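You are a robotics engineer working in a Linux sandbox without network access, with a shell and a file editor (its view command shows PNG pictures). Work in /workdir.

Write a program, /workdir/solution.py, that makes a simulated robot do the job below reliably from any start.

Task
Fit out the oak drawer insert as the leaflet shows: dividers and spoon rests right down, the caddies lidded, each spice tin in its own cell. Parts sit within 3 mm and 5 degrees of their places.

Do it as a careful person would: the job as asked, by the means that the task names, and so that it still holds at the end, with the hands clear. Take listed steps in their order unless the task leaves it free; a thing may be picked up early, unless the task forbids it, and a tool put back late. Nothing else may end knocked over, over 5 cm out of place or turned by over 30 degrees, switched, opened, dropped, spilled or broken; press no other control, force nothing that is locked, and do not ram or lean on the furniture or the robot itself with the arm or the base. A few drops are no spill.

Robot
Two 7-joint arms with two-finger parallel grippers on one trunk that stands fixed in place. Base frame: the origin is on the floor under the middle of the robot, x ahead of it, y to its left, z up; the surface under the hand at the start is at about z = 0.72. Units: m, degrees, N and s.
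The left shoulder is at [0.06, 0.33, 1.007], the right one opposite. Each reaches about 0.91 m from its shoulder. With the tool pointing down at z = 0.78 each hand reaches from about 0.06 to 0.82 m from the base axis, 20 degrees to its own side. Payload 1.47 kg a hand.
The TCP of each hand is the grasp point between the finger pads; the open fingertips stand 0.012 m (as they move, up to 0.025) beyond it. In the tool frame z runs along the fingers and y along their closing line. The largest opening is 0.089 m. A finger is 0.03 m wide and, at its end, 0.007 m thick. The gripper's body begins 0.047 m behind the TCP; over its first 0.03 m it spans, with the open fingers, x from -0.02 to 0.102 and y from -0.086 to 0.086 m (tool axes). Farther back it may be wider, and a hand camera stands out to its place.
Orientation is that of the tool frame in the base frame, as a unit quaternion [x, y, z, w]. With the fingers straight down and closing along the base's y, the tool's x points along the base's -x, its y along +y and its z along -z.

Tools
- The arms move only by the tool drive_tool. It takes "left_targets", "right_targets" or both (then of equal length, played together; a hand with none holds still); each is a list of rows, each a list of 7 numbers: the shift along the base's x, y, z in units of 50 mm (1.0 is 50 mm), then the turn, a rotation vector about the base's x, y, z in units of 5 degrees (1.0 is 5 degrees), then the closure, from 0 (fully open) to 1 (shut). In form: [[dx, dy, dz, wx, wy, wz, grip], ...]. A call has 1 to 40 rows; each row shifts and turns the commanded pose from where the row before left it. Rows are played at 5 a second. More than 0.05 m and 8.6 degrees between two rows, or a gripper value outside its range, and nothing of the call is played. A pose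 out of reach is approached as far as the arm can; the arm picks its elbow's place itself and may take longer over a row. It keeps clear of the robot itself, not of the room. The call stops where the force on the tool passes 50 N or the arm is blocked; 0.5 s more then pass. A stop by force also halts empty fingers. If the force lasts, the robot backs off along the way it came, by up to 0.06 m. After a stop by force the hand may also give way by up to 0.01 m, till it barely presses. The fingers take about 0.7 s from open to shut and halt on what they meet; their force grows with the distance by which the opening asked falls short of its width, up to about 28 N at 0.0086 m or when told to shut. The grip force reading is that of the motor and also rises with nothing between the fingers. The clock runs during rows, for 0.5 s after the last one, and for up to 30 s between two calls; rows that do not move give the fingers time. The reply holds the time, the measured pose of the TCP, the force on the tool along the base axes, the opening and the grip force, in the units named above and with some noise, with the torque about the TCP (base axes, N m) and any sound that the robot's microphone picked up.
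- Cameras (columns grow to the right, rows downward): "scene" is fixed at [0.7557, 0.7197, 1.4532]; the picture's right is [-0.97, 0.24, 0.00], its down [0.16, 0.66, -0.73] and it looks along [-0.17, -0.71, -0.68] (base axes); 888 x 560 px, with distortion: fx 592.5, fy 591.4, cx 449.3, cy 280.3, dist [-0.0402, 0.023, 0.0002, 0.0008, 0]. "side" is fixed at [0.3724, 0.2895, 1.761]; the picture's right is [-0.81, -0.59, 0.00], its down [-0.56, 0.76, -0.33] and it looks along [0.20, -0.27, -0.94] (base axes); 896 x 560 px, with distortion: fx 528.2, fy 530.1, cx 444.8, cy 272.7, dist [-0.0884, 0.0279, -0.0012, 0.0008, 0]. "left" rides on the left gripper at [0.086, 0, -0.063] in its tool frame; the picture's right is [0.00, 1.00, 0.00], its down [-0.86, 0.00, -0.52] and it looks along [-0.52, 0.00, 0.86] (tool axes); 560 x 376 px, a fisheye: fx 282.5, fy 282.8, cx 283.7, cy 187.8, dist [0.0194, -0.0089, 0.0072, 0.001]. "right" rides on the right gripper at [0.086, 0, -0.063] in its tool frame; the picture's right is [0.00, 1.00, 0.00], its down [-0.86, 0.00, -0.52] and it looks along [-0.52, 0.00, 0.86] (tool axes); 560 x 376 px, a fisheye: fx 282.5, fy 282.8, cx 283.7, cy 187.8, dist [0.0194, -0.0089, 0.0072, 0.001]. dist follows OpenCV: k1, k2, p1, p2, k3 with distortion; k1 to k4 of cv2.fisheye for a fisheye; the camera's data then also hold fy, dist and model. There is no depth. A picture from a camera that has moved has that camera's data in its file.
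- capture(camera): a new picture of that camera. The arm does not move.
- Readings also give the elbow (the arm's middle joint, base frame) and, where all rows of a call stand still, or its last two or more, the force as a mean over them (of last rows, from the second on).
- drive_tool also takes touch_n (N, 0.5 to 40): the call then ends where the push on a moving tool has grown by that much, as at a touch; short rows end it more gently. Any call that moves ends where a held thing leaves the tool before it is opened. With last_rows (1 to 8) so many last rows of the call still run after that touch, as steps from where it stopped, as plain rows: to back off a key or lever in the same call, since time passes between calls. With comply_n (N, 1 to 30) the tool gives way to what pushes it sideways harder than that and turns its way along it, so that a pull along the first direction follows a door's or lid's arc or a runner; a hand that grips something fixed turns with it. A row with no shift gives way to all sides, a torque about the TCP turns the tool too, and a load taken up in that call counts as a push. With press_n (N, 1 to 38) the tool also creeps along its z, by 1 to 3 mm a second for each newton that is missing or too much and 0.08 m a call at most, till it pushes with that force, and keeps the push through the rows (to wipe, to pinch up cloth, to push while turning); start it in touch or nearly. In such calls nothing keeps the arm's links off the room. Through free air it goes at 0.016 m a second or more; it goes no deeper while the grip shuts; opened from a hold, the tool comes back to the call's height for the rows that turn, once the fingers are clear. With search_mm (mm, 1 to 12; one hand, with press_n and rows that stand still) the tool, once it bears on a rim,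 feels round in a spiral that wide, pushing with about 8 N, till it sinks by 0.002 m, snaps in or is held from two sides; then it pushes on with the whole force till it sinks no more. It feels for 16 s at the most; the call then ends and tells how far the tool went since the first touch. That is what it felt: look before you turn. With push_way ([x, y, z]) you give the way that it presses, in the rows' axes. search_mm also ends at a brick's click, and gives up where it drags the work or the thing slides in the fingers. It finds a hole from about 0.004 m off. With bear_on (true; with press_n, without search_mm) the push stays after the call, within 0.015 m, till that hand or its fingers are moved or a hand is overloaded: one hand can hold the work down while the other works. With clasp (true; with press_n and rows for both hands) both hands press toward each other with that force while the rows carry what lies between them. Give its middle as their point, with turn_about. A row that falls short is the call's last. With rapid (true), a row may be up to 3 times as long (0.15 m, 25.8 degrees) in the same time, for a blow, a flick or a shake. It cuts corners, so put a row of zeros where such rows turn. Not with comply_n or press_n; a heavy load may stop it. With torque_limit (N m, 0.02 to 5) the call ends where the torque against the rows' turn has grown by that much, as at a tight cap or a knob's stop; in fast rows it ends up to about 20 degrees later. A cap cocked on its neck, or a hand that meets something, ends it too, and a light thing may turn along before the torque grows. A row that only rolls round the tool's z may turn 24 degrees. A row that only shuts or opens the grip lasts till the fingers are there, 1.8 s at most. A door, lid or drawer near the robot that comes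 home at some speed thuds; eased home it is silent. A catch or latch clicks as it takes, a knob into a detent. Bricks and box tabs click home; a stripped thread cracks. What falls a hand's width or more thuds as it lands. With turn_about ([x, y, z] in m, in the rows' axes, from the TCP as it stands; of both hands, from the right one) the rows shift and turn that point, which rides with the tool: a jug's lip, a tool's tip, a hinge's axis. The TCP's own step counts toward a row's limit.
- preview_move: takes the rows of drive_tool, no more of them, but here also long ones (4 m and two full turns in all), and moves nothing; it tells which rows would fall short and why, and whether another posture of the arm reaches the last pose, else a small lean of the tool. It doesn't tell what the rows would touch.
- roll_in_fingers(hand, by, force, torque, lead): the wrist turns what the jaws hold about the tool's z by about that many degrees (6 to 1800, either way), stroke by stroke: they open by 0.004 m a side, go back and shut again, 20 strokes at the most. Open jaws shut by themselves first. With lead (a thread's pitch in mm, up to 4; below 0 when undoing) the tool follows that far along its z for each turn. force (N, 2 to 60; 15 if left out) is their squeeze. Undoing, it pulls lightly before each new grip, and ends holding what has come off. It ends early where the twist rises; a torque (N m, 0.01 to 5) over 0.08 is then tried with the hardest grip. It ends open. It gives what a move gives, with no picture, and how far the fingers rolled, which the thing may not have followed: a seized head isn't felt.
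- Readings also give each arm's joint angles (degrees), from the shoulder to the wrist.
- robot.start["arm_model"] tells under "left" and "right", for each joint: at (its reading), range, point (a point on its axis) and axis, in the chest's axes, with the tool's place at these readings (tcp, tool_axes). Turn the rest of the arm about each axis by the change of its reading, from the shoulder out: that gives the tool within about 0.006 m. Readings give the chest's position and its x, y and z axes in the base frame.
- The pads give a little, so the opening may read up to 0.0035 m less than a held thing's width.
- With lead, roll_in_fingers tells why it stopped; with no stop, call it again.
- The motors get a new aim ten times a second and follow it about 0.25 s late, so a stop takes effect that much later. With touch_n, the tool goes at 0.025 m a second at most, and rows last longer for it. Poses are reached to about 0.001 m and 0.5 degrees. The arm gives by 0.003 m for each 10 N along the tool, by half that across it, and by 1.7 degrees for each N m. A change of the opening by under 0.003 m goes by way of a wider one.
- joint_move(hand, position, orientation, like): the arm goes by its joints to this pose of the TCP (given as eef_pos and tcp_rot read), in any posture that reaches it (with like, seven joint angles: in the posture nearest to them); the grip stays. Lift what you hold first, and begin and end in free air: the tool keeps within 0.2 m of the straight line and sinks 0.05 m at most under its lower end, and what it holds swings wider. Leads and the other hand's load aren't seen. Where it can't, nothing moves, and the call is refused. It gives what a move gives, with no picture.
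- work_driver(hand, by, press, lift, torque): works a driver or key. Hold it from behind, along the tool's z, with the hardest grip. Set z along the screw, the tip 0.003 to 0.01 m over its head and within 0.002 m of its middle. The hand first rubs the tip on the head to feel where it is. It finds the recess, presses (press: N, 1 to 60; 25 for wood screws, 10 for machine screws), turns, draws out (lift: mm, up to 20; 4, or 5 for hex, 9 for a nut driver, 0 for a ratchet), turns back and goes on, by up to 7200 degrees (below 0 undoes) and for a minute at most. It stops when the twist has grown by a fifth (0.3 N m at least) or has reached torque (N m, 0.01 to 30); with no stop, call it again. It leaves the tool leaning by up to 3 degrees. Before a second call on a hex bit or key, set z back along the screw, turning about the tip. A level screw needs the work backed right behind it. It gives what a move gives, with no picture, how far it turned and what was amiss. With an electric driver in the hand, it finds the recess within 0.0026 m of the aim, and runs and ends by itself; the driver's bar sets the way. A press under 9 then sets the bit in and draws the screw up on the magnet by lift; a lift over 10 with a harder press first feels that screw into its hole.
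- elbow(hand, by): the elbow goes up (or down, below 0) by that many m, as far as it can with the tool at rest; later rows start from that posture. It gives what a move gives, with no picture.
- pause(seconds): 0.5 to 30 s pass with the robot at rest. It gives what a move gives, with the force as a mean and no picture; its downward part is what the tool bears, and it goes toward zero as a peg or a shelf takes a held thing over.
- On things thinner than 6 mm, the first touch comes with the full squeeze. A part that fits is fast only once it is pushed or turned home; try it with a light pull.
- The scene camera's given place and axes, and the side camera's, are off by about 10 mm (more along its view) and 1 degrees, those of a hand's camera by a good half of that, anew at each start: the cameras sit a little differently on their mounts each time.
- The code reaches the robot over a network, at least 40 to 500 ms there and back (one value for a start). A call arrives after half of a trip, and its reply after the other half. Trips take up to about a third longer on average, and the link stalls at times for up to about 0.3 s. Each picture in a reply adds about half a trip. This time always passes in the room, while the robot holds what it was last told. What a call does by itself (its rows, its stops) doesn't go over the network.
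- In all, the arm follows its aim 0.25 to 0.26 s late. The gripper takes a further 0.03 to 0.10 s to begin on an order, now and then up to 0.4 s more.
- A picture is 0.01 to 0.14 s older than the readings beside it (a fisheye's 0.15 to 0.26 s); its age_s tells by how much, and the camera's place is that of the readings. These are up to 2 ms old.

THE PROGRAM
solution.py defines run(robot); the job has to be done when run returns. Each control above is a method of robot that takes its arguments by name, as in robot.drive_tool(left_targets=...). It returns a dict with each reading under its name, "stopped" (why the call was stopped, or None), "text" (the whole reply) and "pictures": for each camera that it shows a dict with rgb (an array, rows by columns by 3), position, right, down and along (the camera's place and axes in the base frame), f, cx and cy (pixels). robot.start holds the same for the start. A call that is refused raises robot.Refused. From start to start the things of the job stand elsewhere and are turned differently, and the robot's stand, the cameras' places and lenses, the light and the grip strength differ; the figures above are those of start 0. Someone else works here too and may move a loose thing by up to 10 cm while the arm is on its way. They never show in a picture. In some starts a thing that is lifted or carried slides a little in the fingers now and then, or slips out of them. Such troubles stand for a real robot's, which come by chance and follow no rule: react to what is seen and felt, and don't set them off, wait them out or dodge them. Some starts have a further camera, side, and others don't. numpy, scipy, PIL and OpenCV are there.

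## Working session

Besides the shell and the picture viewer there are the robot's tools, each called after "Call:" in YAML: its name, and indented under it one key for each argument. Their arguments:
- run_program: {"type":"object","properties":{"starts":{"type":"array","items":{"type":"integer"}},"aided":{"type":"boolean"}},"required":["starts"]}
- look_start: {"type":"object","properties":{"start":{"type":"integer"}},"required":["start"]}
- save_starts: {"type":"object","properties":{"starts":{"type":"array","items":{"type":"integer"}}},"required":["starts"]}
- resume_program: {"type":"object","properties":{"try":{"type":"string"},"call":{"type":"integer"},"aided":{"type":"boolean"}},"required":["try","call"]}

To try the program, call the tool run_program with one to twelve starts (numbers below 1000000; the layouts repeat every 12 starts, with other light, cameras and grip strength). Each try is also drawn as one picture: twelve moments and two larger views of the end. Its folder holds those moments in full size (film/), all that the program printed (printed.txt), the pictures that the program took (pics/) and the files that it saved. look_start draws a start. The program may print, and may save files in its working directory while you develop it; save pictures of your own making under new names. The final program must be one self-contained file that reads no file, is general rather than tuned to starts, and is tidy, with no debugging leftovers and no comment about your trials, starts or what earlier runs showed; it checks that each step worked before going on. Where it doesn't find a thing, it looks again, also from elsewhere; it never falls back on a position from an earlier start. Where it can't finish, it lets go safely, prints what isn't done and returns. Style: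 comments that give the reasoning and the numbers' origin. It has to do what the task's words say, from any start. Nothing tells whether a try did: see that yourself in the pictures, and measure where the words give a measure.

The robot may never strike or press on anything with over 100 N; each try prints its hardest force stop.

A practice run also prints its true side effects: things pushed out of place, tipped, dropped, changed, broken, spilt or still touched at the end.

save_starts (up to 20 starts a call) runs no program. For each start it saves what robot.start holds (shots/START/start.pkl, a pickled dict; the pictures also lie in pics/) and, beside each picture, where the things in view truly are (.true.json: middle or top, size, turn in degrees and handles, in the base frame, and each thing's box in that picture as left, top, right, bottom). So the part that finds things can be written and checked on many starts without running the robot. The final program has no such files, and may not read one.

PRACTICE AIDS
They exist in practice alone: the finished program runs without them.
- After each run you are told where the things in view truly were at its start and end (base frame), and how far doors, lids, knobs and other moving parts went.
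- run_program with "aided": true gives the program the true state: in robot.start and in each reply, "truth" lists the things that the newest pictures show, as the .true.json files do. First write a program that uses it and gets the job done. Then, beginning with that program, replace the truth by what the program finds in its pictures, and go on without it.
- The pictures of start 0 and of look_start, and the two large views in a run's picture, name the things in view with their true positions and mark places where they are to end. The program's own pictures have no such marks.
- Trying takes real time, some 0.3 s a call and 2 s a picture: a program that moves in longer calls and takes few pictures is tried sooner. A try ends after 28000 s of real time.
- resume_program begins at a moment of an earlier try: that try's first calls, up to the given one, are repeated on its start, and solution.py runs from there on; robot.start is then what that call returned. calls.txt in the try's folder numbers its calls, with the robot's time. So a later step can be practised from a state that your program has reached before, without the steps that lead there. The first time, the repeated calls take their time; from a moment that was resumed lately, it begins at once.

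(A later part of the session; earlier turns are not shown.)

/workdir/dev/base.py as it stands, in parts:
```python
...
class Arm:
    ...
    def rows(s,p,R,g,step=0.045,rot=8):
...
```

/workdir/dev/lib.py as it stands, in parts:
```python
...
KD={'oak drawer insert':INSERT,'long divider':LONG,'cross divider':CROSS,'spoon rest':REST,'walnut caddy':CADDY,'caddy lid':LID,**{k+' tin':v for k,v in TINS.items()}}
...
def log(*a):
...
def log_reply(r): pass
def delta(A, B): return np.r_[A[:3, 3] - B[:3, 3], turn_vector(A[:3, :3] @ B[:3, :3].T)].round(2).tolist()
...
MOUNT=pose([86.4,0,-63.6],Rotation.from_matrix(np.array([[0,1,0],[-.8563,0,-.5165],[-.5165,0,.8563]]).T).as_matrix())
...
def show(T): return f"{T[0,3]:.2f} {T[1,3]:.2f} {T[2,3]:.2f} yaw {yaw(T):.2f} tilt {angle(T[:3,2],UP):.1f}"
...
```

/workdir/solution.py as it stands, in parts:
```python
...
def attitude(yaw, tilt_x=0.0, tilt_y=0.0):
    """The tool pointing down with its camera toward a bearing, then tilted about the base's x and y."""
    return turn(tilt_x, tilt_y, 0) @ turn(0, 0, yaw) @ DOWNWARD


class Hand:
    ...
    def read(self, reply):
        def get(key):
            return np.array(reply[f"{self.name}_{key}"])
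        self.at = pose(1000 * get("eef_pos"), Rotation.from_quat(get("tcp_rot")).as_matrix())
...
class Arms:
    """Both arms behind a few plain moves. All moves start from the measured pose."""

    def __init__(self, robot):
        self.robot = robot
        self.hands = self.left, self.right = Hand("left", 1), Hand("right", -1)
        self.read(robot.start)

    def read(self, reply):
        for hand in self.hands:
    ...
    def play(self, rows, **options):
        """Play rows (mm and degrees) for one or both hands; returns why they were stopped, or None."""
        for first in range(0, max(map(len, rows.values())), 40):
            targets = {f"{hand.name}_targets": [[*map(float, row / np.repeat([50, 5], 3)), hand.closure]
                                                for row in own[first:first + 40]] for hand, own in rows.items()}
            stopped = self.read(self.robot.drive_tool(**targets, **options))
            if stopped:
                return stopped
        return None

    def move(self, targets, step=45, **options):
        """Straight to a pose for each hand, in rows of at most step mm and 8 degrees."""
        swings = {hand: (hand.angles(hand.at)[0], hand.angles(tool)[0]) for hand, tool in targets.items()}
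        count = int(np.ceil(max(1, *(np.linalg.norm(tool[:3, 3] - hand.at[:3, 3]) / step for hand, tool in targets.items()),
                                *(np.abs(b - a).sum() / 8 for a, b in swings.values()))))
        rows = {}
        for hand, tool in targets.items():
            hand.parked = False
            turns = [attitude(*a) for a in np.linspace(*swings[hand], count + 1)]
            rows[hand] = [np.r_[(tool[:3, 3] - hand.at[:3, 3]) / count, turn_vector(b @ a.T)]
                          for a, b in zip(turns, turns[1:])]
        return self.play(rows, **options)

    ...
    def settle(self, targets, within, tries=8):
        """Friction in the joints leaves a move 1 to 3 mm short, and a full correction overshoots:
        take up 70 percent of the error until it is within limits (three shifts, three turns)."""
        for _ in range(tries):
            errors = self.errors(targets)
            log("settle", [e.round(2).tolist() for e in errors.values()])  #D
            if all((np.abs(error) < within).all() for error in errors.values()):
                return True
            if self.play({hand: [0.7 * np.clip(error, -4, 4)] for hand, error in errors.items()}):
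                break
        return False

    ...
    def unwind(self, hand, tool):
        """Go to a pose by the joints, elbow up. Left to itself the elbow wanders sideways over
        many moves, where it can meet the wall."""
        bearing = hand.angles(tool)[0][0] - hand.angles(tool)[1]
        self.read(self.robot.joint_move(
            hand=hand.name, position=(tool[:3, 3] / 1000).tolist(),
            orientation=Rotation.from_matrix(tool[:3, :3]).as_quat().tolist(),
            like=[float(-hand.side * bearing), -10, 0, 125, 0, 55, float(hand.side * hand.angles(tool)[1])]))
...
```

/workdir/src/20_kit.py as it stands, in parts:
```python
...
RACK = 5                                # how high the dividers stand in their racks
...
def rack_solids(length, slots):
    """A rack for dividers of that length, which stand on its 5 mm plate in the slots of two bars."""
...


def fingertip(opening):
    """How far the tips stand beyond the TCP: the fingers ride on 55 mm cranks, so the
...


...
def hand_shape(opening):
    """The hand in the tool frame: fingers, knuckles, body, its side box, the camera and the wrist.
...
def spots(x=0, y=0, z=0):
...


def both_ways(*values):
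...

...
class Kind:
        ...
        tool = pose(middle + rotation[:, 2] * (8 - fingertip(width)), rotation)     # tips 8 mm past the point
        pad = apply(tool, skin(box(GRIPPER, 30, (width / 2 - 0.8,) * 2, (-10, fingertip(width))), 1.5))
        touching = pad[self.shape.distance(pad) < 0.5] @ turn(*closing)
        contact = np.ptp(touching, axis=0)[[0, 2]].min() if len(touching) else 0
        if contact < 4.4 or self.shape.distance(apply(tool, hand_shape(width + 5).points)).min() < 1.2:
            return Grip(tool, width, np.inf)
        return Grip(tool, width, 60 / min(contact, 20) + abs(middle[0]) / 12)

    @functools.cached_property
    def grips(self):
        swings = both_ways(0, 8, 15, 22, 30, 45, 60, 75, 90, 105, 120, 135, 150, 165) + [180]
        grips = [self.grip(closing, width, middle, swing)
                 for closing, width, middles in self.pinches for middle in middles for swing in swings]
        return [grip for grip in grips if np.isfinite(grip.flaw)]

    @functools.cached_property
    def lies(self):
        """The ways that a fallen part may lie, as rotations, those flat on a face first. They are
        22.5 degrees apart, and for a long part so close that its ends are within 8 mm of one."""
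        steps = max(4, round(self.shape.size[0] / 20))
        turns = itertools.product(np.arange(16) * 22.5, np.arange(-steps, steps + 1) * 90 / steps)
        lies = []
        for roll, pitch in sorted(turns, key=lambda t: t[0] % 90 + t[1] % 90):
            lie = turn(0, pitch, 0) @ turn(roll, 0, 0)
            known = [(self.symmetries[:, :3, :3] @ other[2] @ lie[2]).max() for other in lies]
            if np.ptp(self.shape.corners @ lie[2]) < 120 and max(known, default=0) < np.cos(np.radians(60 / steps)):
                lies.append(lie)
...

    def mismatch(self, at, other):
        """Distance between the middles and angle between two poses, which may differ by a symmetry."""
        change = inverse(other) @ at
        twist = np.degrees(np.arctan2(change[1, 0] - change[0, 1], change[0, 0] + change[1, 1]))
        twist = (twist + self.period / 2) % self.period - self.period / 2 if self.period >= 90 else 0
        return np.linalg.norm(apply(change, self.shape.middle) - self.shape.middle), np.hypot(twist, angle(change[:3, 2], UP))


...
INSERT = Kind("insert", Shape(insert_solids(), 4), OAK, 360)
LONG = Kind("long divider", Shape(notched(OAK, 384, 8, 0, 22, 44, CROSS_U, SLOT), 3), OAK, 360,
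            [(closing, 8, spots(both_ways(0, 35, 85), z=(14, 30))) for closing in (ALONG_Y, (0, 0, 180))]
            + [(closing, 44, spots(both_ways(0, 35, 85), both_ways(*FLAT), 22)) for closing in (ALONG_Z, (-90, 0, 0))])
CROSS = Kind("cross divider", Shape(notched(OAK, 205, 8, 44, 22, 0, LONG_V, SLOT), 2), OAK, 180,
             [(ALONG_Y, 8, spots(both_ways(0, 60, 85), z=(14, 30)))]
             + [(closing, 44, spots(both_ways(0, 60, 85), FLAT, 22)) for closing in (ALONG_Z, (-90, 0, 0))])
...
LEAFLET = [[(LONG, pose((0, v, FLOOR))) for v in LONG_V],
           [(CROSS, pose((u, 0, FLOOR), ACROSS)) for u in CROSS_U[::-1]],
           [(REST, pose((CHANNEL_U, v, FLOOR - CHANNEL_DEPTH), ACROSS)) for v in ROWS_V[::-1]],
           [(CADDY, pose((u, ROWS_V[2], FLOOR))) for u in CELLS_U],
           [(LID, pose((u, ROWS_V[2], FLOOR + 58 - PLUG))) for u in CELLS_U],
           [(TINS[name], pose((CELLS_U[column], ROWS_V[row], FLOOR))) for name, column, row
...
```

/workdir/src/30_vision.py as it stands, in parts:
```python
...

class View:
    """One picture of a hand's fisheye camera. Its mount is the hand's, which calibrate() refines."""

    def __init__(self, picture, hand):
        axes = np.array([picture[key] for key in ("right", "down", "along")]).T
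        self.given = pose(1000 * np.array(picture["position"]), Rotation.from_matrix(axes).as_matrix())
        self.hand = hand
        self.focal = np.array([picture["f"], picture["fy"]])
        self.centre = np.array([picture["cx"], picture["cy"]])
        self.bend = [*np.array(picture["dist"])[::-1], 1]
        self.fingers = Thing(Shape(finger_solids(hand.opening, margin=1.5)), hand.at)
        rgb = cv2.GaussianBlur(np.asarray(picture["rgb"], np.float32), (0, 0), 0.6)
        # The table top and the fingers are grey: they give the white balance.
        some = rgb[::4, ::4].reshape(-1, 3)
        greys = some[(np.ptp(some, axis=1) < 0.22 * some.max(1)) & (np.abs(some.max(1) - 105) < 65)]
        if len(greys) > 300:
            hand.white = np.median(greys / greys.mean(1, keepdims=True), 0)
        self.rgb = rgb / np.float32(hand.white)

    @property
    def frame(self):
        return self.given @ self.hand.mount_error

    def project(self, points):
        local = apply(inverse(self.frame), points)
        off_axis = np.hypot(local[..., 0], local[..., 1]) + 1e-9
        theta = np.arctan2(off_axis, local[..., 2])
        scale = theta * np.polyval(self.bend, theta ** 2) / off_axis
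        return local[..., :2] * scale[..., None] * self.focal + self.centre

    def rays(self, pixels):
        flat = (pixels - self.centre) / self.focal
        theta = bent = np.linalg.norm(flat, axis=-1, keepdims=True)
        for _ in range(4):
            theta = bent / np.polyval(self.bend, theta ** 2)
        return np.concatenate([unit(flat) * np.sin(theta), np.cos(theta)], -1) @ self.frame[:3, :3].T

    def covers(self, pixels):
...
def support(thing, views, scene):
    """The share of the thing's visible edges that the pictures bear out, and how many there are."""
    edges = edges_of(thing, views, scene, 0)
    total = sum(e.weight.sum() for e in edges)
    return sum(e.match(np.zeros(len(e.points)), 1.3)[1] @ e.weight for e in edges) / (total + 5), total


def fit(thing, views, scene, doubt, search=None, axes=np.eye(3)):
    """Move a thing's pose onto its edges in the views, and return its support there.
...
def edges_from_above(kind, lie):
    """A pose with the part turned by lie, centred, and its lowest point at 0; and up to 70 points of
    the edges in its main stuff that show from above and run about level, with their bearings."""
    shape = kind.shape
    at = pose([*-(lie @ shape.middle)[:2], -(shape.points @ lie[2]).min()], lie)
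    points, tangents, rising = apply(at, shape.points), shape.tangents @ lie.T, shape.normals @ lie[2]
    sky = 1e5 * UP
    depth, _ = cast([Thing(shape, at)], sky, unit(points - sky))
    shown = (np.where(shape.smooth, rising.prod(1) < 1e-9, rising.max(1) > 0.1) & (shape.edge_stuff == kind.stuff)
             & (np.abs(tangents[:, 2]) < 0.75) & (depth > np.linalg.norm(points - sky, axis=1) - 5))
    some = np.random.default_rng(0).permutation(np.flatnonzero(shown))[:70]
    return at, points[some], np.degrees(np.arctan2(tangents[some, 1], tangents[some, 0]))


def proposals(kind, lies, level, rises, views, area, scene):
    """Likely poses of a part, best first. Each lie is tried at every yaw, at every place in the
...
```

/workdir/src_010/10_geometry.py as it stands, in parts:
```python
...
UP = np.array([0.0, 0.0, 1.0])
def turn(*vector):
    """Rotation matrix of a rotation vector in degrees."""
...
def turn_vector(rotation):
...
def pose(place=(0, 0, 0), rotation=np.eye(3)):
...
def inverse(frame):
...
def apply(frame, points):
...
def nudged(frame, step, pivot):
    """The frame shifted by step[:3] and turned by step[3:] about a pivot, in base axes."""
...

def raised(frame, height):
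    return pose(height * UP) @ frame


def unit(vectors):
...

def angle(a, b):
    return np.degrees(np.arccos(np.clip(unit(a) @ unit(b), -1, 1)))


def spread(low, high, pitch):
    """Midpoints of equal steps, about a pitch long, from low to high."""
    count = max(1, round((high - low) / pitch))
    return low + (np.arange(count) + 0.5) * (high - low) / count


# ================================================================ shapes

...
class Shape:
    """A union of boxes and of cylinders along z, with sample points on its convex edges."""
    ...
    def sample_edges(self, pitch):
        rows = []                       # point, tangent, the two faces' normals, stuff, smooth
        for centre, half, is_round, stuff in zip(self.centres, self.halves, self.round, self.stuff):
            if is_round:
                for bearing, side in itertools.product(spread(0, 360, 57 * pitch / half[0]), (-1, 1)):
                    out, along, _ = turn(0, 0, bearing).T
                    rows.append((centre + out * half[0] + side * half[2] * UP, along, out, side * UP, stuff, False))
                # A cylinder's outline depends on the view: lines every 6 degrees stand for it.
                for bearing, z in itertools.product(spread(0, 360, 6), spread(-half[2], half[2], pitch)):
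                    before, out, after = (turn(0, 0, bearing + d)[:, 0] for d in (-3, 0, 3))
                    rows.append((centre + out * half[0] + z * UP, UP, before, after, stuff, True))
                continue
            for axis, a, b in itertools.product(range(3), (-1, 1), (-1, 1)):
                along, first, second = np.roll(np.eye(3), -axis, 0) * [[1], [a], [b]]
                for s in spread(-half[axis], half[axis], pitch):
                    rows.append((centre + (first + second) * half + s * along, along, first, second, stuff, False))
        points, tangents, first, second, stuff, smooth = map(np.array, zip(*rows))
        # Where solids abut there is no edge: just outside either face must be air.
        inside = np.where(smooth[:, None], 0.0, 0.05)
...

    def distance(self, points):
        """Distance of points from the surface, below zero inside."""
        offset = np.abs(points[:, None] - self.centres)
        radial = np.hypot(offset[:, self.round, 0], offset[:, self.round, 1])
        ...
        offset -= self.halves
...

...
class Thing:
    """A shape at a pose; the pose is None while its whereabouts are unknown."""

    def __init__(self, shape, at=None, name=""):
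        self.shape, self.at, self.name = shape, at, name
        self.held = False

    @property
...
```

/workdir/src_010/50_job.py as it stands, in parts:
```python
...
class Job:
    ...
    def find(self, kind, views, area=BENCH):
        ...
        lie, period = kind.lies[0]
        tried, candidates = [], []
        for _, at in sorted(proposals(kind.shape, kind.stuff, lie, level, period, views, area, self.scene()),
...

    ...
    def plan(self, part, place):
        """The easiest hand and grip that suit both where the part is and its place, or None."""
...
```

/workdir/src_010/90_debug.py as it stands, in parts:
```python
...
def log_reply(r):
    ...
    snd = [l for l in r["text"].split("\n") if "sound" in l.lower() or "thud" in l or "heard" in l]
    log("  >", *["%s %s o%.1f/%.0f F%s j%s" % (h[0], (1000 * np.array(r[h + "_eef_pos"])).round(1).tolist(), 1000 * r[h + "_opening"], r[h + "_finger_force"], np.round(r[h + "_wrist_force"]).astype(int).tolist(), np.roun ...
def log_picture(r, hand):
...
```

```bash
cd /workdir && python3 - <<'E'
s=open('src/10_geometry.py').read()
s=s.replace('''def raised(frame, height):''','''def difference(frame, other):
    """The shift and the turn, in base axes, that take the other frame to this one."""
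    return np.r_[frame[:3, 3] - other[:3, 3], turn_vector(frame[:3, :3] @ other[:3, :3].T)]


def raised(frame, height):''')
s=s.replace('''def angle(a, b):
    return np.degrees(np.arccos(np.clip(unit(a) @ unit(b), -1, 1)))
''','''def angle(a, b):
    return np.degrees(np.arccos(np.clip((unit(a) * unit(b)).sum(-1), -1, 1)))


def bearing(vectors):
    return np.degrees(np.arctan2(vectors[..., 1], vectors[..., 0]))


def wrapped(degrees, period=360):
    return (degrees + period / 2) % period - period / 2
''')
s=s.replace('''                for bearing, side in itertools.product(spread(0, 360, 57 * pitch / half[0]), (-1, 1)):
                    out, along, _ = turn(0, 0, bearing).T''','''                for yaw, side in itertools.product(spread(0, 360, 57 * pitch / half[0]), (-1, 1)):
                    out, along, _ = turn(0, 0, yaw).T''')
s=s.replace('''                for bearing, z in itertools.product(spread(0, 360, 6), spread(-half[2], half[2], pitch)):
                    before, out, after = (turn(0, 0, bearing + d)[:, 0] for d in (-3, 0, 3))''','''                for yaw, z in itertools.product(spread(0, 360, 6), spread(-half[2], half[2], pitch)):
                    before, out, after = (turn(0, 0, yaw + d)[:, 0] for d in (-3, 0, 3))''')
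s=s.replace('''    def __init__(self, shape, at=None, name=""):
        self.shape, self.at, self.name = shape, at, name
        self.held = False
''','''    def __init__(self, shape, at=None, name="", held=False):
        self.shape, self.at, self.name, self.held = shape, at, name, held
''')
s=s.replace('''    def distance(self, points):
        return self.shape.distance(apply(inverse(self.at), points))
''','''    @property
    def corners(self):
        return apply(self.at, self.shape.corners)

    def distance(self, points, limit=8.0):
        """Distance of points from the thing, up to a limit."""
        local, result = apply(inverse(self.at), points), np.full(len(points), limit)
        near = (np.abs(local - self.shape.middle) < self.shape.size / 2 + limit).all(1)
        result[near] = np.minimum(limit, self.shape.distance(local[near]))
        return result
''')
open('src/10_geometry.py','w').write(s)
s=open('src/20_kit.py').read()
s=s.replace('''        twist = np.degrees(np.arctan2(change[1, 0] - change[0, 1], change[0, 0] + change[1, 1]))
        twist = (twist + self.period / 2) % self.period - self.period / 2 if self.period >= 90 else 0
''','''        twist = wrapped(turn_vector(change[:3, :3])[2], self.period) if self.period >= 90 else 0
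''')
s=s.replace('''    def mismatch(self''','''    @functools.cached_property
    def flips(self):
        """The turns about its middle that leave the part's outline much the same, though not the part."""
        size, middle, flips = self.shape.size, pose(self.shape.middle), [np.eye(4)]
        for rotation in Rotation.create_group("O").as_matrix():
            flip = middle @ pose(rotation=rotation) @ inverse(middle)
            if np.abs(np.abs(rotation) @ size - size).max() < 10 and min(self.mismatch(flip, f)[1] for f in flips) > 45:
                flips.append(flip)
        return flips[1:]

    def mismatch(self''')
open('src/20_kit.py','w').write(s)
s=open('src/30_vision.py').read()
s=s.replace("np.degrees(np.arctan2(tangents[some, 1], tangents[some, 0]))","bearing(tangents[some])")
s=s.replace('''        axes = np.array([picture[key] for key in ("right", "down", "along")]).T
        self.given = pose(1000 * np.array(picture["position"]), Rotation.from_matrix(axes).as_matrix())
        self.hand = hand
''','''        self.given, self.hand = camera_pose(picture), hand
''')
s=s.replace('''class View:''','''def camera_pose(picture):
    axes = np.array([picture[key] for key in ("right", "down", "along")]).T
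    return pose(1000 * np.array(picture["position"]), Rotation.from_matrix(axes).as_matrix())


class View:''')
open('src/30_vision.py','w').write(s)
E
cat > src/40_arms.py <<'E'


# ================================================================ the arms

WIDEST = 88.9
WRIST, REACH = 247, 712     # the last joint lies 247 mm behind the TCP and gets 725 mm from the shoulder
DOWNWARD = np.diag([1.0, -1.0, -1.0])
CAMERA = pose((86, 0, -63), turn(0, -31, 0) @ turn(0, 0, 90))       # in the tool frame, as given


class Mishap(Exception):
    """Something didn't work; what it concerns has to be looked at again."""


def attitude(yaw, tilt_x=0.0, tilt_y=0.0):
    """The tool pointing down with its camera toward a bearing, then tilted about the base's x and y."""
    return turn(tilt_x, tilt_y, 0) @ turn(0, 0, yaw) @ DOWNWARD


class Hand:
    def __init__(self, name, side):
        self.name, self.side = name, side
        self.shoulder = np.array([60, 330 * side, 1007.0])
        self.closure, self.parked = 0.0, False
        self.mount_error, self.white = np.eye(4), np.ones(3)

    def read(self, reply):
        def get(key):
            return np.array(reply[f"{self.name}_{key}"])
        self.at = pose(1000 * get("eef_pos"), Rotation.from_quat(get("tcp_rot")).as_matrix())
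        self.opening, self.squeeze = 1000 * float(get("opening")), float(get("finger_force"))
        self.force = get("wrist_force")

    def arm(self, tools):
        """From the shoulder to the wrist, were the tool at these poses."""
        return tools[..., :3, 3] - WRIST * tools[..., :3, 2] - self.shoulder

    def twist(self, tools):
        """From the arm's bearing to the camera's, with the tool's tilt taken out. The last joint's
        stops lie at 175 degrees either way, where the camera points at the shoulder."""
        x, z = tools[..., :3, 0], tools[..., :3, 2]
        return wrapped(bearing(x + z * x[..., 2:] / (1.000001 - z[..., 2:])) - bearing(self.arm(tools)))

    def angles(self, tool):
        """Yaw and tilt as attitude() takes them. No turn between two such yaws runs into a stop."""
        tilt = unit(np.cross(-UP, tool[:3, 2])) * angle(-UP, tool[:3, 2])
        return np.array([bearing(self.arm(tool)) + self.twist(tool), *tilt[:2]])

    def strain(self, tools, steepest=52):
        """How awkward poses are for the arm; inf where one is out of reach, now or 70 mm higher.
        A sideways tilt takes up 0.7 of its angle from the last joint's range, and with the wrist
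        close to the shoulder the elbow swings out."""
        arm = self.arm(tools)
        reach = np.maximum(np.linalg.norm(arm, axis=-1), np.linalg.norm(arm + 70 * UP, axis=-1))
        twist, tilt = np.abs(self.twist(tools)), angle(tools[..., :3, 2], -UP)
        cost = ((np.maximum(0, reach - 660) / 25) ** 2 + (np.maximum(0, 260 - arm[..., 0]) / 40) ** 2
                + (twist / 100) ** 4 + (tilt / 25) ** 2)
        possible = (reach < REACH) & (arm[..., 0] > 130) & (tilt < steepest) & (twist < np.minimum(135, 160 - 0.7 * tilt))
        return np.where(possible, cost, np.inf)

    def holds(self, width):
        # The pads give by up to 3.5 mm.
        return self.squeeze > 3 and -4.5 < self.opening - width < 3.5


class Arms:
    """Both arms behind a few plain moves. All moves start from the measured pose."""

    def __init__(self, robot):
        self.robot = robot
        self.hands = self.left, self.right = Hand("left", 1), Hand("right", -1)
        self.read(robot.start)

    def other(self, hand):
        return self.right if hand is self.left else self.left

    def read(self, reply):
        for hand in self.hands:
            hand.read(reply)
        log_reply(reply)  #D
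        return reply["stopped"]

    def play(self, rows, **options):
        """Play rows (mm and degrees) for one or both hands; returns why they were stopped, or None."""
        for first in range(0, max(map(len, rows.values())), 40):
            targets = {f"{hand.name}_targets": [[*map(float, row / np.repeat([50, 5], 3)), hand.closure]
                                                for row in own[first:first + 40]] for hand, own in rows.items()}
            stopped = self.read(self.robot.drive_tool(**targets, **options))
            if stopped:
                return stopped
        return None

    def move(self, targets, step=45, rigid=False, **options):
        """Straight to a pose for each hand, in rows of at most step mm and 8 degrees.
        With rigid, the second hand keeps its place to the first all the way."""
        ends = {hand: [np.r_[t[:3, 3], hand.angles(t)] for t in (hand.at, tool)] for hand, tool in targets.items()}
        count = int(np.ceil(max(max(1, np.linalg.norm((b - a)[:3]) / step, np.abs(b - a)[3:].sum() / 8)
                                for a, b in ends.values())))
        paths = {hand: [pose(p[:3], attitude(*p[3:])) for p in np.linspace(a, b, count + 1)] for hand, (a, b) in ends.items()}
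        lead = next(iter(paths.values()))
        for hand in targets:
            hand.parked = False
            if rigid:
                paths[hand] = [tool @ inverse(lead[0]) @ hand.at for tool in lead]
        return self.play({hand: [difference(b, a) for a, b in zip(path, path[1:])] for hand, path in paths.items()}, **options)

    def go(self, targets, step=45):
        """A move through free air, which has to arrive. It is taken up again only if nothing pushes back."""
        for _ in range(2):
            stopped = self.move(targets, step)
            if not stopped and all(np.linalg.norm(difference(tool, hand.at)[:3]) < 8 for hand, tool in targets.items()):
                return
            if stopped or any(np.linalg.norm(hand.force) > 5 for hand in targets):
                break
        raise Mishap(f"a move didn't arrive ({stopped or 'it fell short'})")

    def settle(self, targets, within):
        """Friction in the joints leaves a move 1 to 3 mm short, and a full correction overshoots:
        take up 70 percent of the error until it is within limits (three shifts, three turns)."""
        for _ in range(5):
            errors = {hand: difference(tool, hand.at) for hand, tool in targets.items()}
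            if (all((np.abs(error) < within).all() for error in errors.values())
                    or self.play({hand: [0.7 * np.clip(error, -4, 4)] for hand, error in errors.items()})):
                return

    def open_to(self, hands, opening):
        for hand in hands:
            hand.closure = float(np.clip(1 - opening / WIDEST, 0, 1))
        # The fingers may start 0.5 s late and need 0.7 s for their whole way.
        self.play({hand: [np.zeros(6)] * 4 for hand in hands})

    def look(self, hand):
        # A picture is up to 0.26 s older than the pose given with it: stand still first.
        self.play({hand: [np.zeros(6)]})
        reply = self.robot.capture(camera=hand.name)
        log_picture(reply, hand)  #D
        return View(reply["pictures"][hand.name], hand)

    def unwind(self, hand, tool):
        """Go to a pose by the joints, elbow up. Left to itself the elbow wanders sideways over
        many moves, where it can meet the wall."""
        self.read(self.robot.joint_move(
            hand=hand.name, position=(tool[:3, 3] / 1000).tolist(),
            orientation=Rotation.from_matrix(tool[:3, :3]).as_quat().tolist(),
            like=[float(-hand.side * bearing(hand.arm(tool))), -10, 0, 125, 0, 55, float(hand.side * hand.twist(tool))]))


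class Load:
    """A part in the fingers of one hand or both. holds: each tool's pose in the part's frame."""

    def __init__(self, arms, part, holds, width):
        self.arms, self.part, self.holds, self.width = arms, part, holds, width
        self.follow()
        self.taken_from = part.at

    def secure(self):
        return all(hand.holds(self.width) for hand in self.holds)

    def follow(self):
        """The part's pose from the hands'. Of two hands, their places say more than their turns."""
        pads = 20 * np.vstack([np.eye(3), -np.eye(3)])
        own = np.vstack([apply(hold, pads) for hold in self.holds.values()])
        there = np.vstack([apply(hand.at, pads) for hand in self.holds])
        rotation = Rotation.align_vectors(there - there.mean(0), own - own.mean(0))[0].as_matrix()
        self.part.at = pose(there.mean(0) - rotation @ own.mean(0), rotation)

    def above(self, at, height):
        """A pose of the part raised, if need be, till it and the hands are all above a height."""
        points = [apply(hold, hand_shape(self.width).points) for hold in self.holds.values()]
        return raised(at, max(0, height - apply(at, np.vstack([self.part.shape.corners, *points]))[:, 2].min()))

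    def move(self, at, step, **options):
        change = at @ inverse(self.part.at)
        stopped = self.arms.move({hand: change @ hand.at for hand in self.holds}, step, rigid=True, **options)
        self.follow()
        if not self.secure():
            raise Mishap(f"the {self.part.name} has left the fingers")
        return stopped

    def carry(self, at, step=20):
        """Take the part through free air, as Arms.go does a hand."""
        for _ in range(2):
            stopped = self.move(at, step)
            if not stopped and np.linalg.norm(difference(at, self.part.at)[:3]) < 8:
                return
            if np.linalg.norm(sum(hand.force for hand in self.holds)) > 5:
                break
        raise Mishap(f"the {self.part.name} didn't arrive ({stopped or 'it fell short'})")

    def settle(self, at, within):
        """As Arms.settle, for the part's foot."""
        for _ in range(10):
            error = difference(at, self.part.at)
            log("settle", error.round(2).tolist())  #D
            if (np.abs(error) < within).all() or self.move(nudged(self.part.at, 0.7 * error, self.part.at[:3, 3]), 5):
                return
E
cat > src/50_bench.py <<'E'


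# ================================================================ what stands where

SEEN, SURE = 0.4, 0.6   # support from which a fit is believed, and from which no better one is sought
BENCH = np.array([(240, -570), (860, 490)])     # the part of the table that the hands can reach


class Part(Thing):
    def __init__(self, kind):
        super().__init__(kind.shape, None, kind.name)
        self.kind = kind
        self.seat = None                # its pose in the insert, once it is in its place
        self.last = None                # where it last was, if it has ever gone astray
        self.failed = []                # tool poses with which it couldn't be picked up


class Bench:
    """What is known of the things on the table."""

    def __init__(self):
        self.table = 720.0              # as given; the calibration measures it
        self.insert = Part(INSERT)
        self.parts = [Part(kind) for step in LEAFLET for kind, _ in step]
        self.racks, self.spots = [], []

    def scene(self, *without):
        return [t for t in [self.insert] + self.parts + self.racks if t.at is not None and t not in without]

    def missing(self):
        return [p for p in [self.insert] + self.parts if p.at is None and p.seat is None]

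    def put(self, part, at):
        """Note a part's pose, or None for one that has gone astray. The insert takes its parts along."""
        if at is None and part.at is not None:
            part.last = part.middle
        part.at, part.seat = at, None
        for seated in self.parts:
            if seated.seat is not None:
                seated.at = None if self.insert.at is None else self.insert.at @ seated.seat

    def note_layout(self):
        """Note the racks, which the dividers stand in, and where on the table the kit's parts stood."""
        for kind in (LONG, CROSS):
            poses = [p.at for p in self.parts if p.kind is kind and p.at is not None]
            if poses:
                at = pose(np.mean(poses, 0)[:3, 3], poses[0][:3, :3])
                slots = sorted((inverse(at) @ other)[1, 3] for other in poses)
                self.racks.append(Thing(Shape(rack_solids(kind.shape.size[0], slots)), at, "rack"))
        self.spots = [thing.middle for thing in self.scene()]

    # ------------------------------------------------------------ room

    def top_under(self, points, margin, part):
        """Height of the highest thing, but for the part, within a margin of the verticals through points."""
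        top = self.table
        for thing in self.scene(part):
            outline = cv2.convexHull(np.float32(thing.corners[:, :2]))
            if any(cv2.pointPolygonTest(outline, (float(x), float(y)), True) > -margin for x, y in points[:, :2]):
                top = max(top, thing.corners[:, 2].max())
        return top

    def clearance(self, tools, points, part):
        """For each tool pose, the distance of the hand's points from all but the part (up to 8 mm)."""
        points = points @ tools[:, :3, :3].transpose(0, 2, 1) + tools[:, None, :3, 3]
        height = points[..., 2] - self.table
        # Beyond the kit stand things that aren't modelled (the leaflet, the wall): the hand keeps
        # within a funnel that opens upward from 50 mm outside the outermost parts' middles.
        known = np.array(self.spots + [thing.middle for thing in self.scene()])[:, :2]
        outside = np.maximum(points[..., :2] - known.max(0), (BENCH[0, 0], known[:, 1].min()) - points[..., :2]).max(2)
        distance = np.minimum(np.minimum(height, 8), np.minimum(50 + 0.4 * height, 130) - outside)
        low = (height < 130) & (distance.min(1) > 0)[:, None]
        if low.any():
            points, nearest = points[low], distance[low]
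            least, most = points.min(0) - 8, points.max(0) + 8
            for thing in self.scene(part):
                if (thing.corners.max(0) > least).all() and (thing.corners.min(0) < most).all():
                    nearest = np.minimum(nearest, thing.distance(points))
            distance[low] = nearest
        return distance.min(1)

    def gap(self, shape, at, part):
        """How far a shape at a pose is from the table and from all but the part; below 0 if sunk in."""
        points = apply(at, shape.points)
        core = apply(at, shape.points - 2 * shape.normals.sum(1))       # 2 mm inside its edges
        others = self.scene(part)
        if points[:, 2].min() < self.table - 3 or any((t.distance(core) < -0.5).mean() > 0.02 for t in others):
            return -1.0
        return max(0, min([points[:, 2].min() - self.table] + [t.distance(points).min() for t in others]))

    # ------------------------------------------------------------ finding things

    def best_fit(self, part, poses, views, doubt):
        """Fit a part from each of some poses; the best of those in which it could lie, with its support."""
        best = (0.0, poses[0])
        for at in poses:
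            trial = Thing(part.shape, at)
            score = fit(trial, views, self.scene(), doubt)
            if score > 0.6 * SEEN:
                score = fit(trial, views, self.scene(), doubt)
            gap = self.gap(part.shape, trial.at, part)
            log("candidate", part.name, round(score, 2), show(trial.at), round(gap, 1))  #D
            if score > best[0] and 0 <= gap < 4:
                best = (score, trial.at)
        return best

    def seek(self, part, views, area, lies, level, rises, doubt, count):
        """The best fit from the count likeliest poses that differ, or from its flips."""
        kind, poses = part.kind, []
        for at in proposals(kind, lies, level, rises, views, area, self.scene()):
            if (not any(np.less(kind.mismatch(at, other), (10, 20)).all() for other in poses)
                    and self.gap(kind.shape, raised(at, 3), part) >= 0):
                poses.append(at)
            if len(poses) == count:
                break
        if not poses:
            return 0.0, None
        score, at = self.best_fit(part, poses, views, doubt)
        flipped = [at @ flip for flip in kind.flips if len(lies) > 1 or flip[2, 2] > 0.9]
        return max((score, at), self.best_fit(part, flipped, views, doubt) if flipped else (0, at), key=lambda found: found[0])

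    def find(self, part, views, area=BENCH):
        """Look for a part that stands upright, on the table or in its rack."""
        level = self.table + RACK * (part.kind in (LONG, CROSS))
        score, at = self.seek(part, views, area, [np.eye(3)], level, 0, (5, 5, 1, 0.01, 0.01, 5), 5)
        log("find", part.name, round(score, 2), at is not None and show(at))  #D
        if score > SEEN:
            self.put(part, at)
        elif part.last is None and at is not None:
            part.last = at[:3, 3]

    def find_fallen(self, part, views, area):
        """Look for a part in any pose, up to 75 mm over the table: flat on a face, or else leaning."""
        flat = [lie for lie in part.kind.lies if np.abs(lie[2]).max() > 0.9999]
        score, at = self.seek(part, views, area, flat, self.table, 15, (5, 5, 5, 0.01, 0.01, 5), 10)
        log("hunt flat", part.name, round(score, 2), at is not None and show(at))  #D
        if score < SURE:
            leaning = self.seek(part, views, area, part.kind.lies, self.table, 12, (5, 5, 5, 10, 10, 10), 24)
            log("hunt leaning", part.name, round(leaning[0], 2), leaning[1] is not None and show(leaning[1]))  #D
            if leaning[0] > score + 0.04:
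                score, at = leaning
        if score > SEEN:
            self.put(part, at)

    def confirm(self, part, views, leeway=6, least=SEEN):
        """Refine a resting part's pose in new views; if they don't bear it out, it has gone astray."""
        trial, radius = Thing(part.shape, part.at), part.shape.size.max() / 2
        score = fit(trial, views, self.scene(part), (2, 2, 0.2, 0.01, 0.01, min(3, 100 / radius)),
                    (leeway, leeway, 0, 0, 0, min(6, np.degrees(leeway / radius))))
        log("confirm", part.name, round(score, 2), delta(trial.at, part.at))  #D
        self.put(part, trial.at if score > least else None)
        return score > least

    def take_in(self, views, spot):
        """Bring all that is known up to date with views about a spot."""
        area = np.array([spot[:2] - 130, spot[:2] + 130])
        near = [p for p in [self.insert] + self.parts if p.at is not None and p.seat is None
                and np.linalg.norm((p.middle - spot)[:2]) < 110 + p.shape.size.max() / 2]
        # A fallen part may hide others, so they are only given up once it has been looked for.
        for doubted in ([p for p in near if p is self.insert], [p for p in near if p is not self.insert]):
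            wanted = [p for p in doubted if not self.confirm(p, views, least=0.8 * SEEN)]
            for part in wanted if doubted and doubted[0] is not self.insert else self.missing():
                (self.find if part is self.insert else self.find_fallen)(part, views, area)
E
cat > src/60_plans.py <<'E'


# ================================================================ choosing grips

GAP, RELEASE = 5, 2.5   # mm between each pad and a part on the way in, and on letting go

# holds: each tool's pose in the part's frame. place: where the part is to go. lean: how the closing
# fingers will turn the part, in its frame. relay: a plan for the other hand, which takes over at place.
Plan = collections.namedtuple("Plan", "cost holds width place lean relay", defaults=(np.eye(4), None))


def cheapest(plans):
    return min((plan for plan in plans if np.isfinite(plan.cost)), key=lambda plan: plan.cost, default=None)


class Planner:
    def __init__(self, bench, hands):
        self.bench, self.hands = bench, hands

    def cost(self, hand, tools, width, gap, part=None):
        """Strain, plus a price for coming near things with the fingers a gap wider than width, or shut on it."""
        costs = hand.strain(tools)
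        usable = np.isfinite(costs)
        if usable.any():
            tips = spots((-15, 0, 15), both_ways(width / 2, width / 2 + 7), fingertip(width))
            room = self.bench.clearance(tools[usable], np.vstack([hand_shape(width + 2 * gap).points, tips]), part)
            costs[usable] += np.where(room > 1, 12 / np.maximum(room, 1), np.inf)
        return costs

    def pick_cost(self, hand, tools, width, part):
        costs = self.cost(hand, tools, width, GAP, part)
        for failed in part.failed:
            costs += 15 * (np.abs(tools - failed)[:, :3] < (0.2, 0.2, 0.2, 6)).all((1, 2))
        return costs

    def direct(self, part, place):
        """The easiest hand and grip that suit both where the part is and a place, or None."""
        symmetries, plans = part.kind.symmetries, []
        # The part ends turned from place by the difference of the symmetries that it is picked up and put down in.
        ends = place @ symmetries[None, :] @ symmetries.transpose(0, 2, 1)[:, None]
        turning = angle(ends[..., :3, 0], part.at[:3, 0]) / 60
        for hand, grip in itertools.product(self.hands, part.kind.grips):
            holds = symmetries @ grip.tool
            if max(hand.strain(at @ holds).min() for at in (part.at, place)) + grip.flaw < (plans[-1].cost if plans else np.inf):
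                costs = (grip.flaw + turning + self.pick_cost(hand, part.at @ holds, grip.width, part)[:, None]
                         + self.cost(hand, place @ holds, grip.width, RELEASE, part))
                i, j = np.unravel_index(costs.argmin(), costs.shape)
                if costs[i, j] < (plans[-1].cost if plans else np.inf):
                    plans.append(Plan(costs[i, j], {hand: holds[i]}, grip.width, ends[i, j]))
        return cheapest(plans)

    def two_handed(self, part, place):
        """A long divider goes in both hands, which sets each end as well as one hand sets a small
        part. Cameras face inward. For reach the wrists swing outward, and where that isn't enough
        the divider is leaned toward the robot about its foot, as far as the rack's play allows."""
        toward_left, plans = np.sign(part.at[1, 0]), []
        for swing, lean in itertools.product((10, 15, 20, 25, 30), (0, 2, 4, 5, 6, 7, 8)):
            holds, leaning, cost = {}, pose(rotation=turn(-lean * toward_left, 0, 0)), 2 * lean
            for hand in self.hands:
                end = hand.side * toward_left
                holds[hand] = LONG.grip((0, 0, 90 - 90 * end), 8, np.array([158 * end, 0, 33]), swing).tool
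                cost += (self.pick_cost(hand, (part.at @ leaning @ holds[hand])[None], 8, part)[0]
                         + self.cost(hand, (place @ holds[hand])[None], 8, RELEASE, part)[0])
            plans.append(Plan(cost, holds, 8, place, leaning))
        return cheapest(plans)

    def into(self, part, place):
        """A plan for taking a part to its place in one go; only one that stands about upright goes so."""
        if angle(part.at[:3, 2], UP) > 25:
            return None
        if part.kind is LONG:
            return self.two_handed(part, place) if angle(part.at[:3, 0], place[:3, 0]) < 60 else None
        return self.direct(part, place)

    def free_places(self, part, rotation):
        """Poses on the table between the robot and the kit, with 45 mm of room for the fingers."""
        corners = part.shape.corners @ rotation.T
        outline = np.vstack(np.linspace(corners, corners[::-1], 12))
        places = [pose((x, y, self.bench.table) - np.r_[corners.mean(0)[:2], corners[:, 2].min()], rotation)
                  for y in (0, 100, -100, 200, -200, 300, -300) for x in (370, 335, 300)]
        return [at for at in places if self.bench.top_under(outline + at[:3, 3], 45, part) == self.bench.table]

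    def options(self, hand, part, at, picking):
        """All of a hand's ways to hold a part at a pose, as plans."""
        plans = []
        for grip in part.kind.grips:
            holds = part.kind.symmetries @ grip.tool
            costs = (self.pick_cost(hand, at @ holds, grip.width, part) if picking
                     else self.cost(hand, at @ holds, grip.width, RELEASE, part))
            plans += [Plan(grip.flaw + c, {hand: hold}, grip.width, at) for c, hold in zip(costs, holds) if np.isfinite(c)]
        return plans

    def meeting(self, part, first, second):
        """The first plan with the second as its relay, at the pose in the air that suits both arms best."""
        ((giver, give),), ((taker, take),) = first.holds.items(), second.holds.items()
        # Either hand is open by GAP at some time, and neither knows the part to better than 2 mm.
        room = Thing(hand_shape(first.width + 2 * GAP), give).distance(apply(take, hand_shape(second.width + 2 * GAP).points), 15.0).min()
        if room < 4:
            return first._replace(cost=np.inf)
        at = meeting_attitudes(taker.side) @ inverse(take)
        at[:, :3, 3] += (400, 0, self.bench.table + 190) - (at @ (give + take) / 2)[:, :3, 3]
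        costs = giver.strain(at @ give, 75) + taker.strain(at @ take, 75)
        # Each wrist stays on its own side, and a long part stays about level.
        apart = taker.side * (taker.arm(at @ take) + taker.shoulder - giver.arm(at @ give) - giver.shoulder)[:, 1]
        costs[(apart < 150) | (np.ptp(at[:, 2, :3] @ part.shape.corners.T, axis=1) > 120)] = np.inf
        return first._replace(cost=first.cost + second.cost + costs.min() / 2 + 30 / room, place=at[costs.argmin()], relay=second)

    def hand_over(self, part, rotation):
        """A plan for standing a part upright on a free place: one hand takes it as it lies, and the
        other takes it over in the air, from the top."""
        plans = []
        for (giver, taker), place in itertools.product((self.hands, self.hands[::-1]), self.free_places(part, rotation)[:1]):
            firsts, seconds = self.options(giver, part, part.at, True), self.options(taker, part, place, False)
            if not (firsts and seconds):
                continue
            # Pairs are tried cheapest first, leaving out those whose hands' bodies would be within 130 mm.
            bodies = [np.array([apply(p.holds[hand], (0, 0, -95)) for p in ways]) for hand, ways in ((giver, firsts), (taker, seconds))]
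            costs = np.add.outer([p.cost for p in firsts], [p.cost for p in seconds])
            costs[np.linalg.norm(bodies[0][:, None] - bodies[1], axis=2) < 130] = np.inf
            for i, j in zip(*np.unravel_index(np.argsort(costs, axis=None)[:6000], costs.shape)):
                if costs[i, j] + 4 >= (plans[0].cost if plans else np.inf):
                    break
                plans = sorted(plans + [self.meeting(part, firsts[i], seconds[j])], key=lambda plan: plan.cost)[:1]
        return cheapest(plans)

    def view(self, spot, direction, height):
        """The hand and tool pose that most easily see a spot from a direction, 235 mm off, with all
        of the hand above a height; None if neither gets there."""
        toward = Rotation.align_vectors([-direction], [UP])[0].as_matrix()
        tools = np.array([pose(spot + 235 * direction, toward @ turn(0, 0, roll)) @ inverse(CAMERA) for roll in range(0, 360, 15)])
        tools[:, :3, 3] += np.outer([max(0, height - apply(tool, hand_shape(WIDEST).points)[:, 2].min()) for tool in tools],
                                    direction / direction[2])
        costs = np.array([self.cost(hand, tools, WIDEST, 0) + 2 * (hand.side * spot[1] < 0) for hand in self.hands])
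        i, j = np.unravel_index(costs.argmin(), costs.shape)
        return (self.hands[i], tools[j]) if np.isfinite(costs[i, j]) else None


@functools.lru_cache(None)
def meeting_attitudes(side):
    """Tool attitudes for a hand-over: any yaw, and tilted toward the other arm's side."""
    tilts = [(0, 0)] + [(-side * tilt * np.cos(a), tilt * np.sin(a)) for tilt in (20, 40, 55, 70) for a in np.radians([-60, -30, 0, 30, 60])]
    return np.array([pose(rotation=attitude(yaw, *tilt)) for yaw in range(0, 360, 20) for tilt in tilts])
E
git -C /workdir status 2>/dev/null | head -1; python3 - <<'E'
import sys; sys.path.insert(0,'/workdir/dev')
import os; os.rename('/workdir/src/50_job.py','/workdir/src_010/50_job_old.py')
from lib import *
print(np.round(CAMERA,3)); print(np.round(MOUNT,3))
for k in KD.values(): print(k.name,len(k.flips))
E
```

```text
[[  0.     -0.857  -0.515  86.   ]
 [  1.      0.      0.      0.   ]
 [  0.     -0.515   0.857 -63.   ]
 [  0.      0.      0.      1.   ]]
[[  0.     -0.856  -0.516  86.4  ]
 [  1.      0.      0.      0.   ]
 [  0.     -0.516   0.856 -63.6  ]
 [  0.      0.      0.      1.   ]]
insert 3
long divider 3
cross divider 1
spoon rest 3
caddy 5
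lid 1
pepper tin 5
paprika tin 5
thyme tin 5
curry tin 5
```

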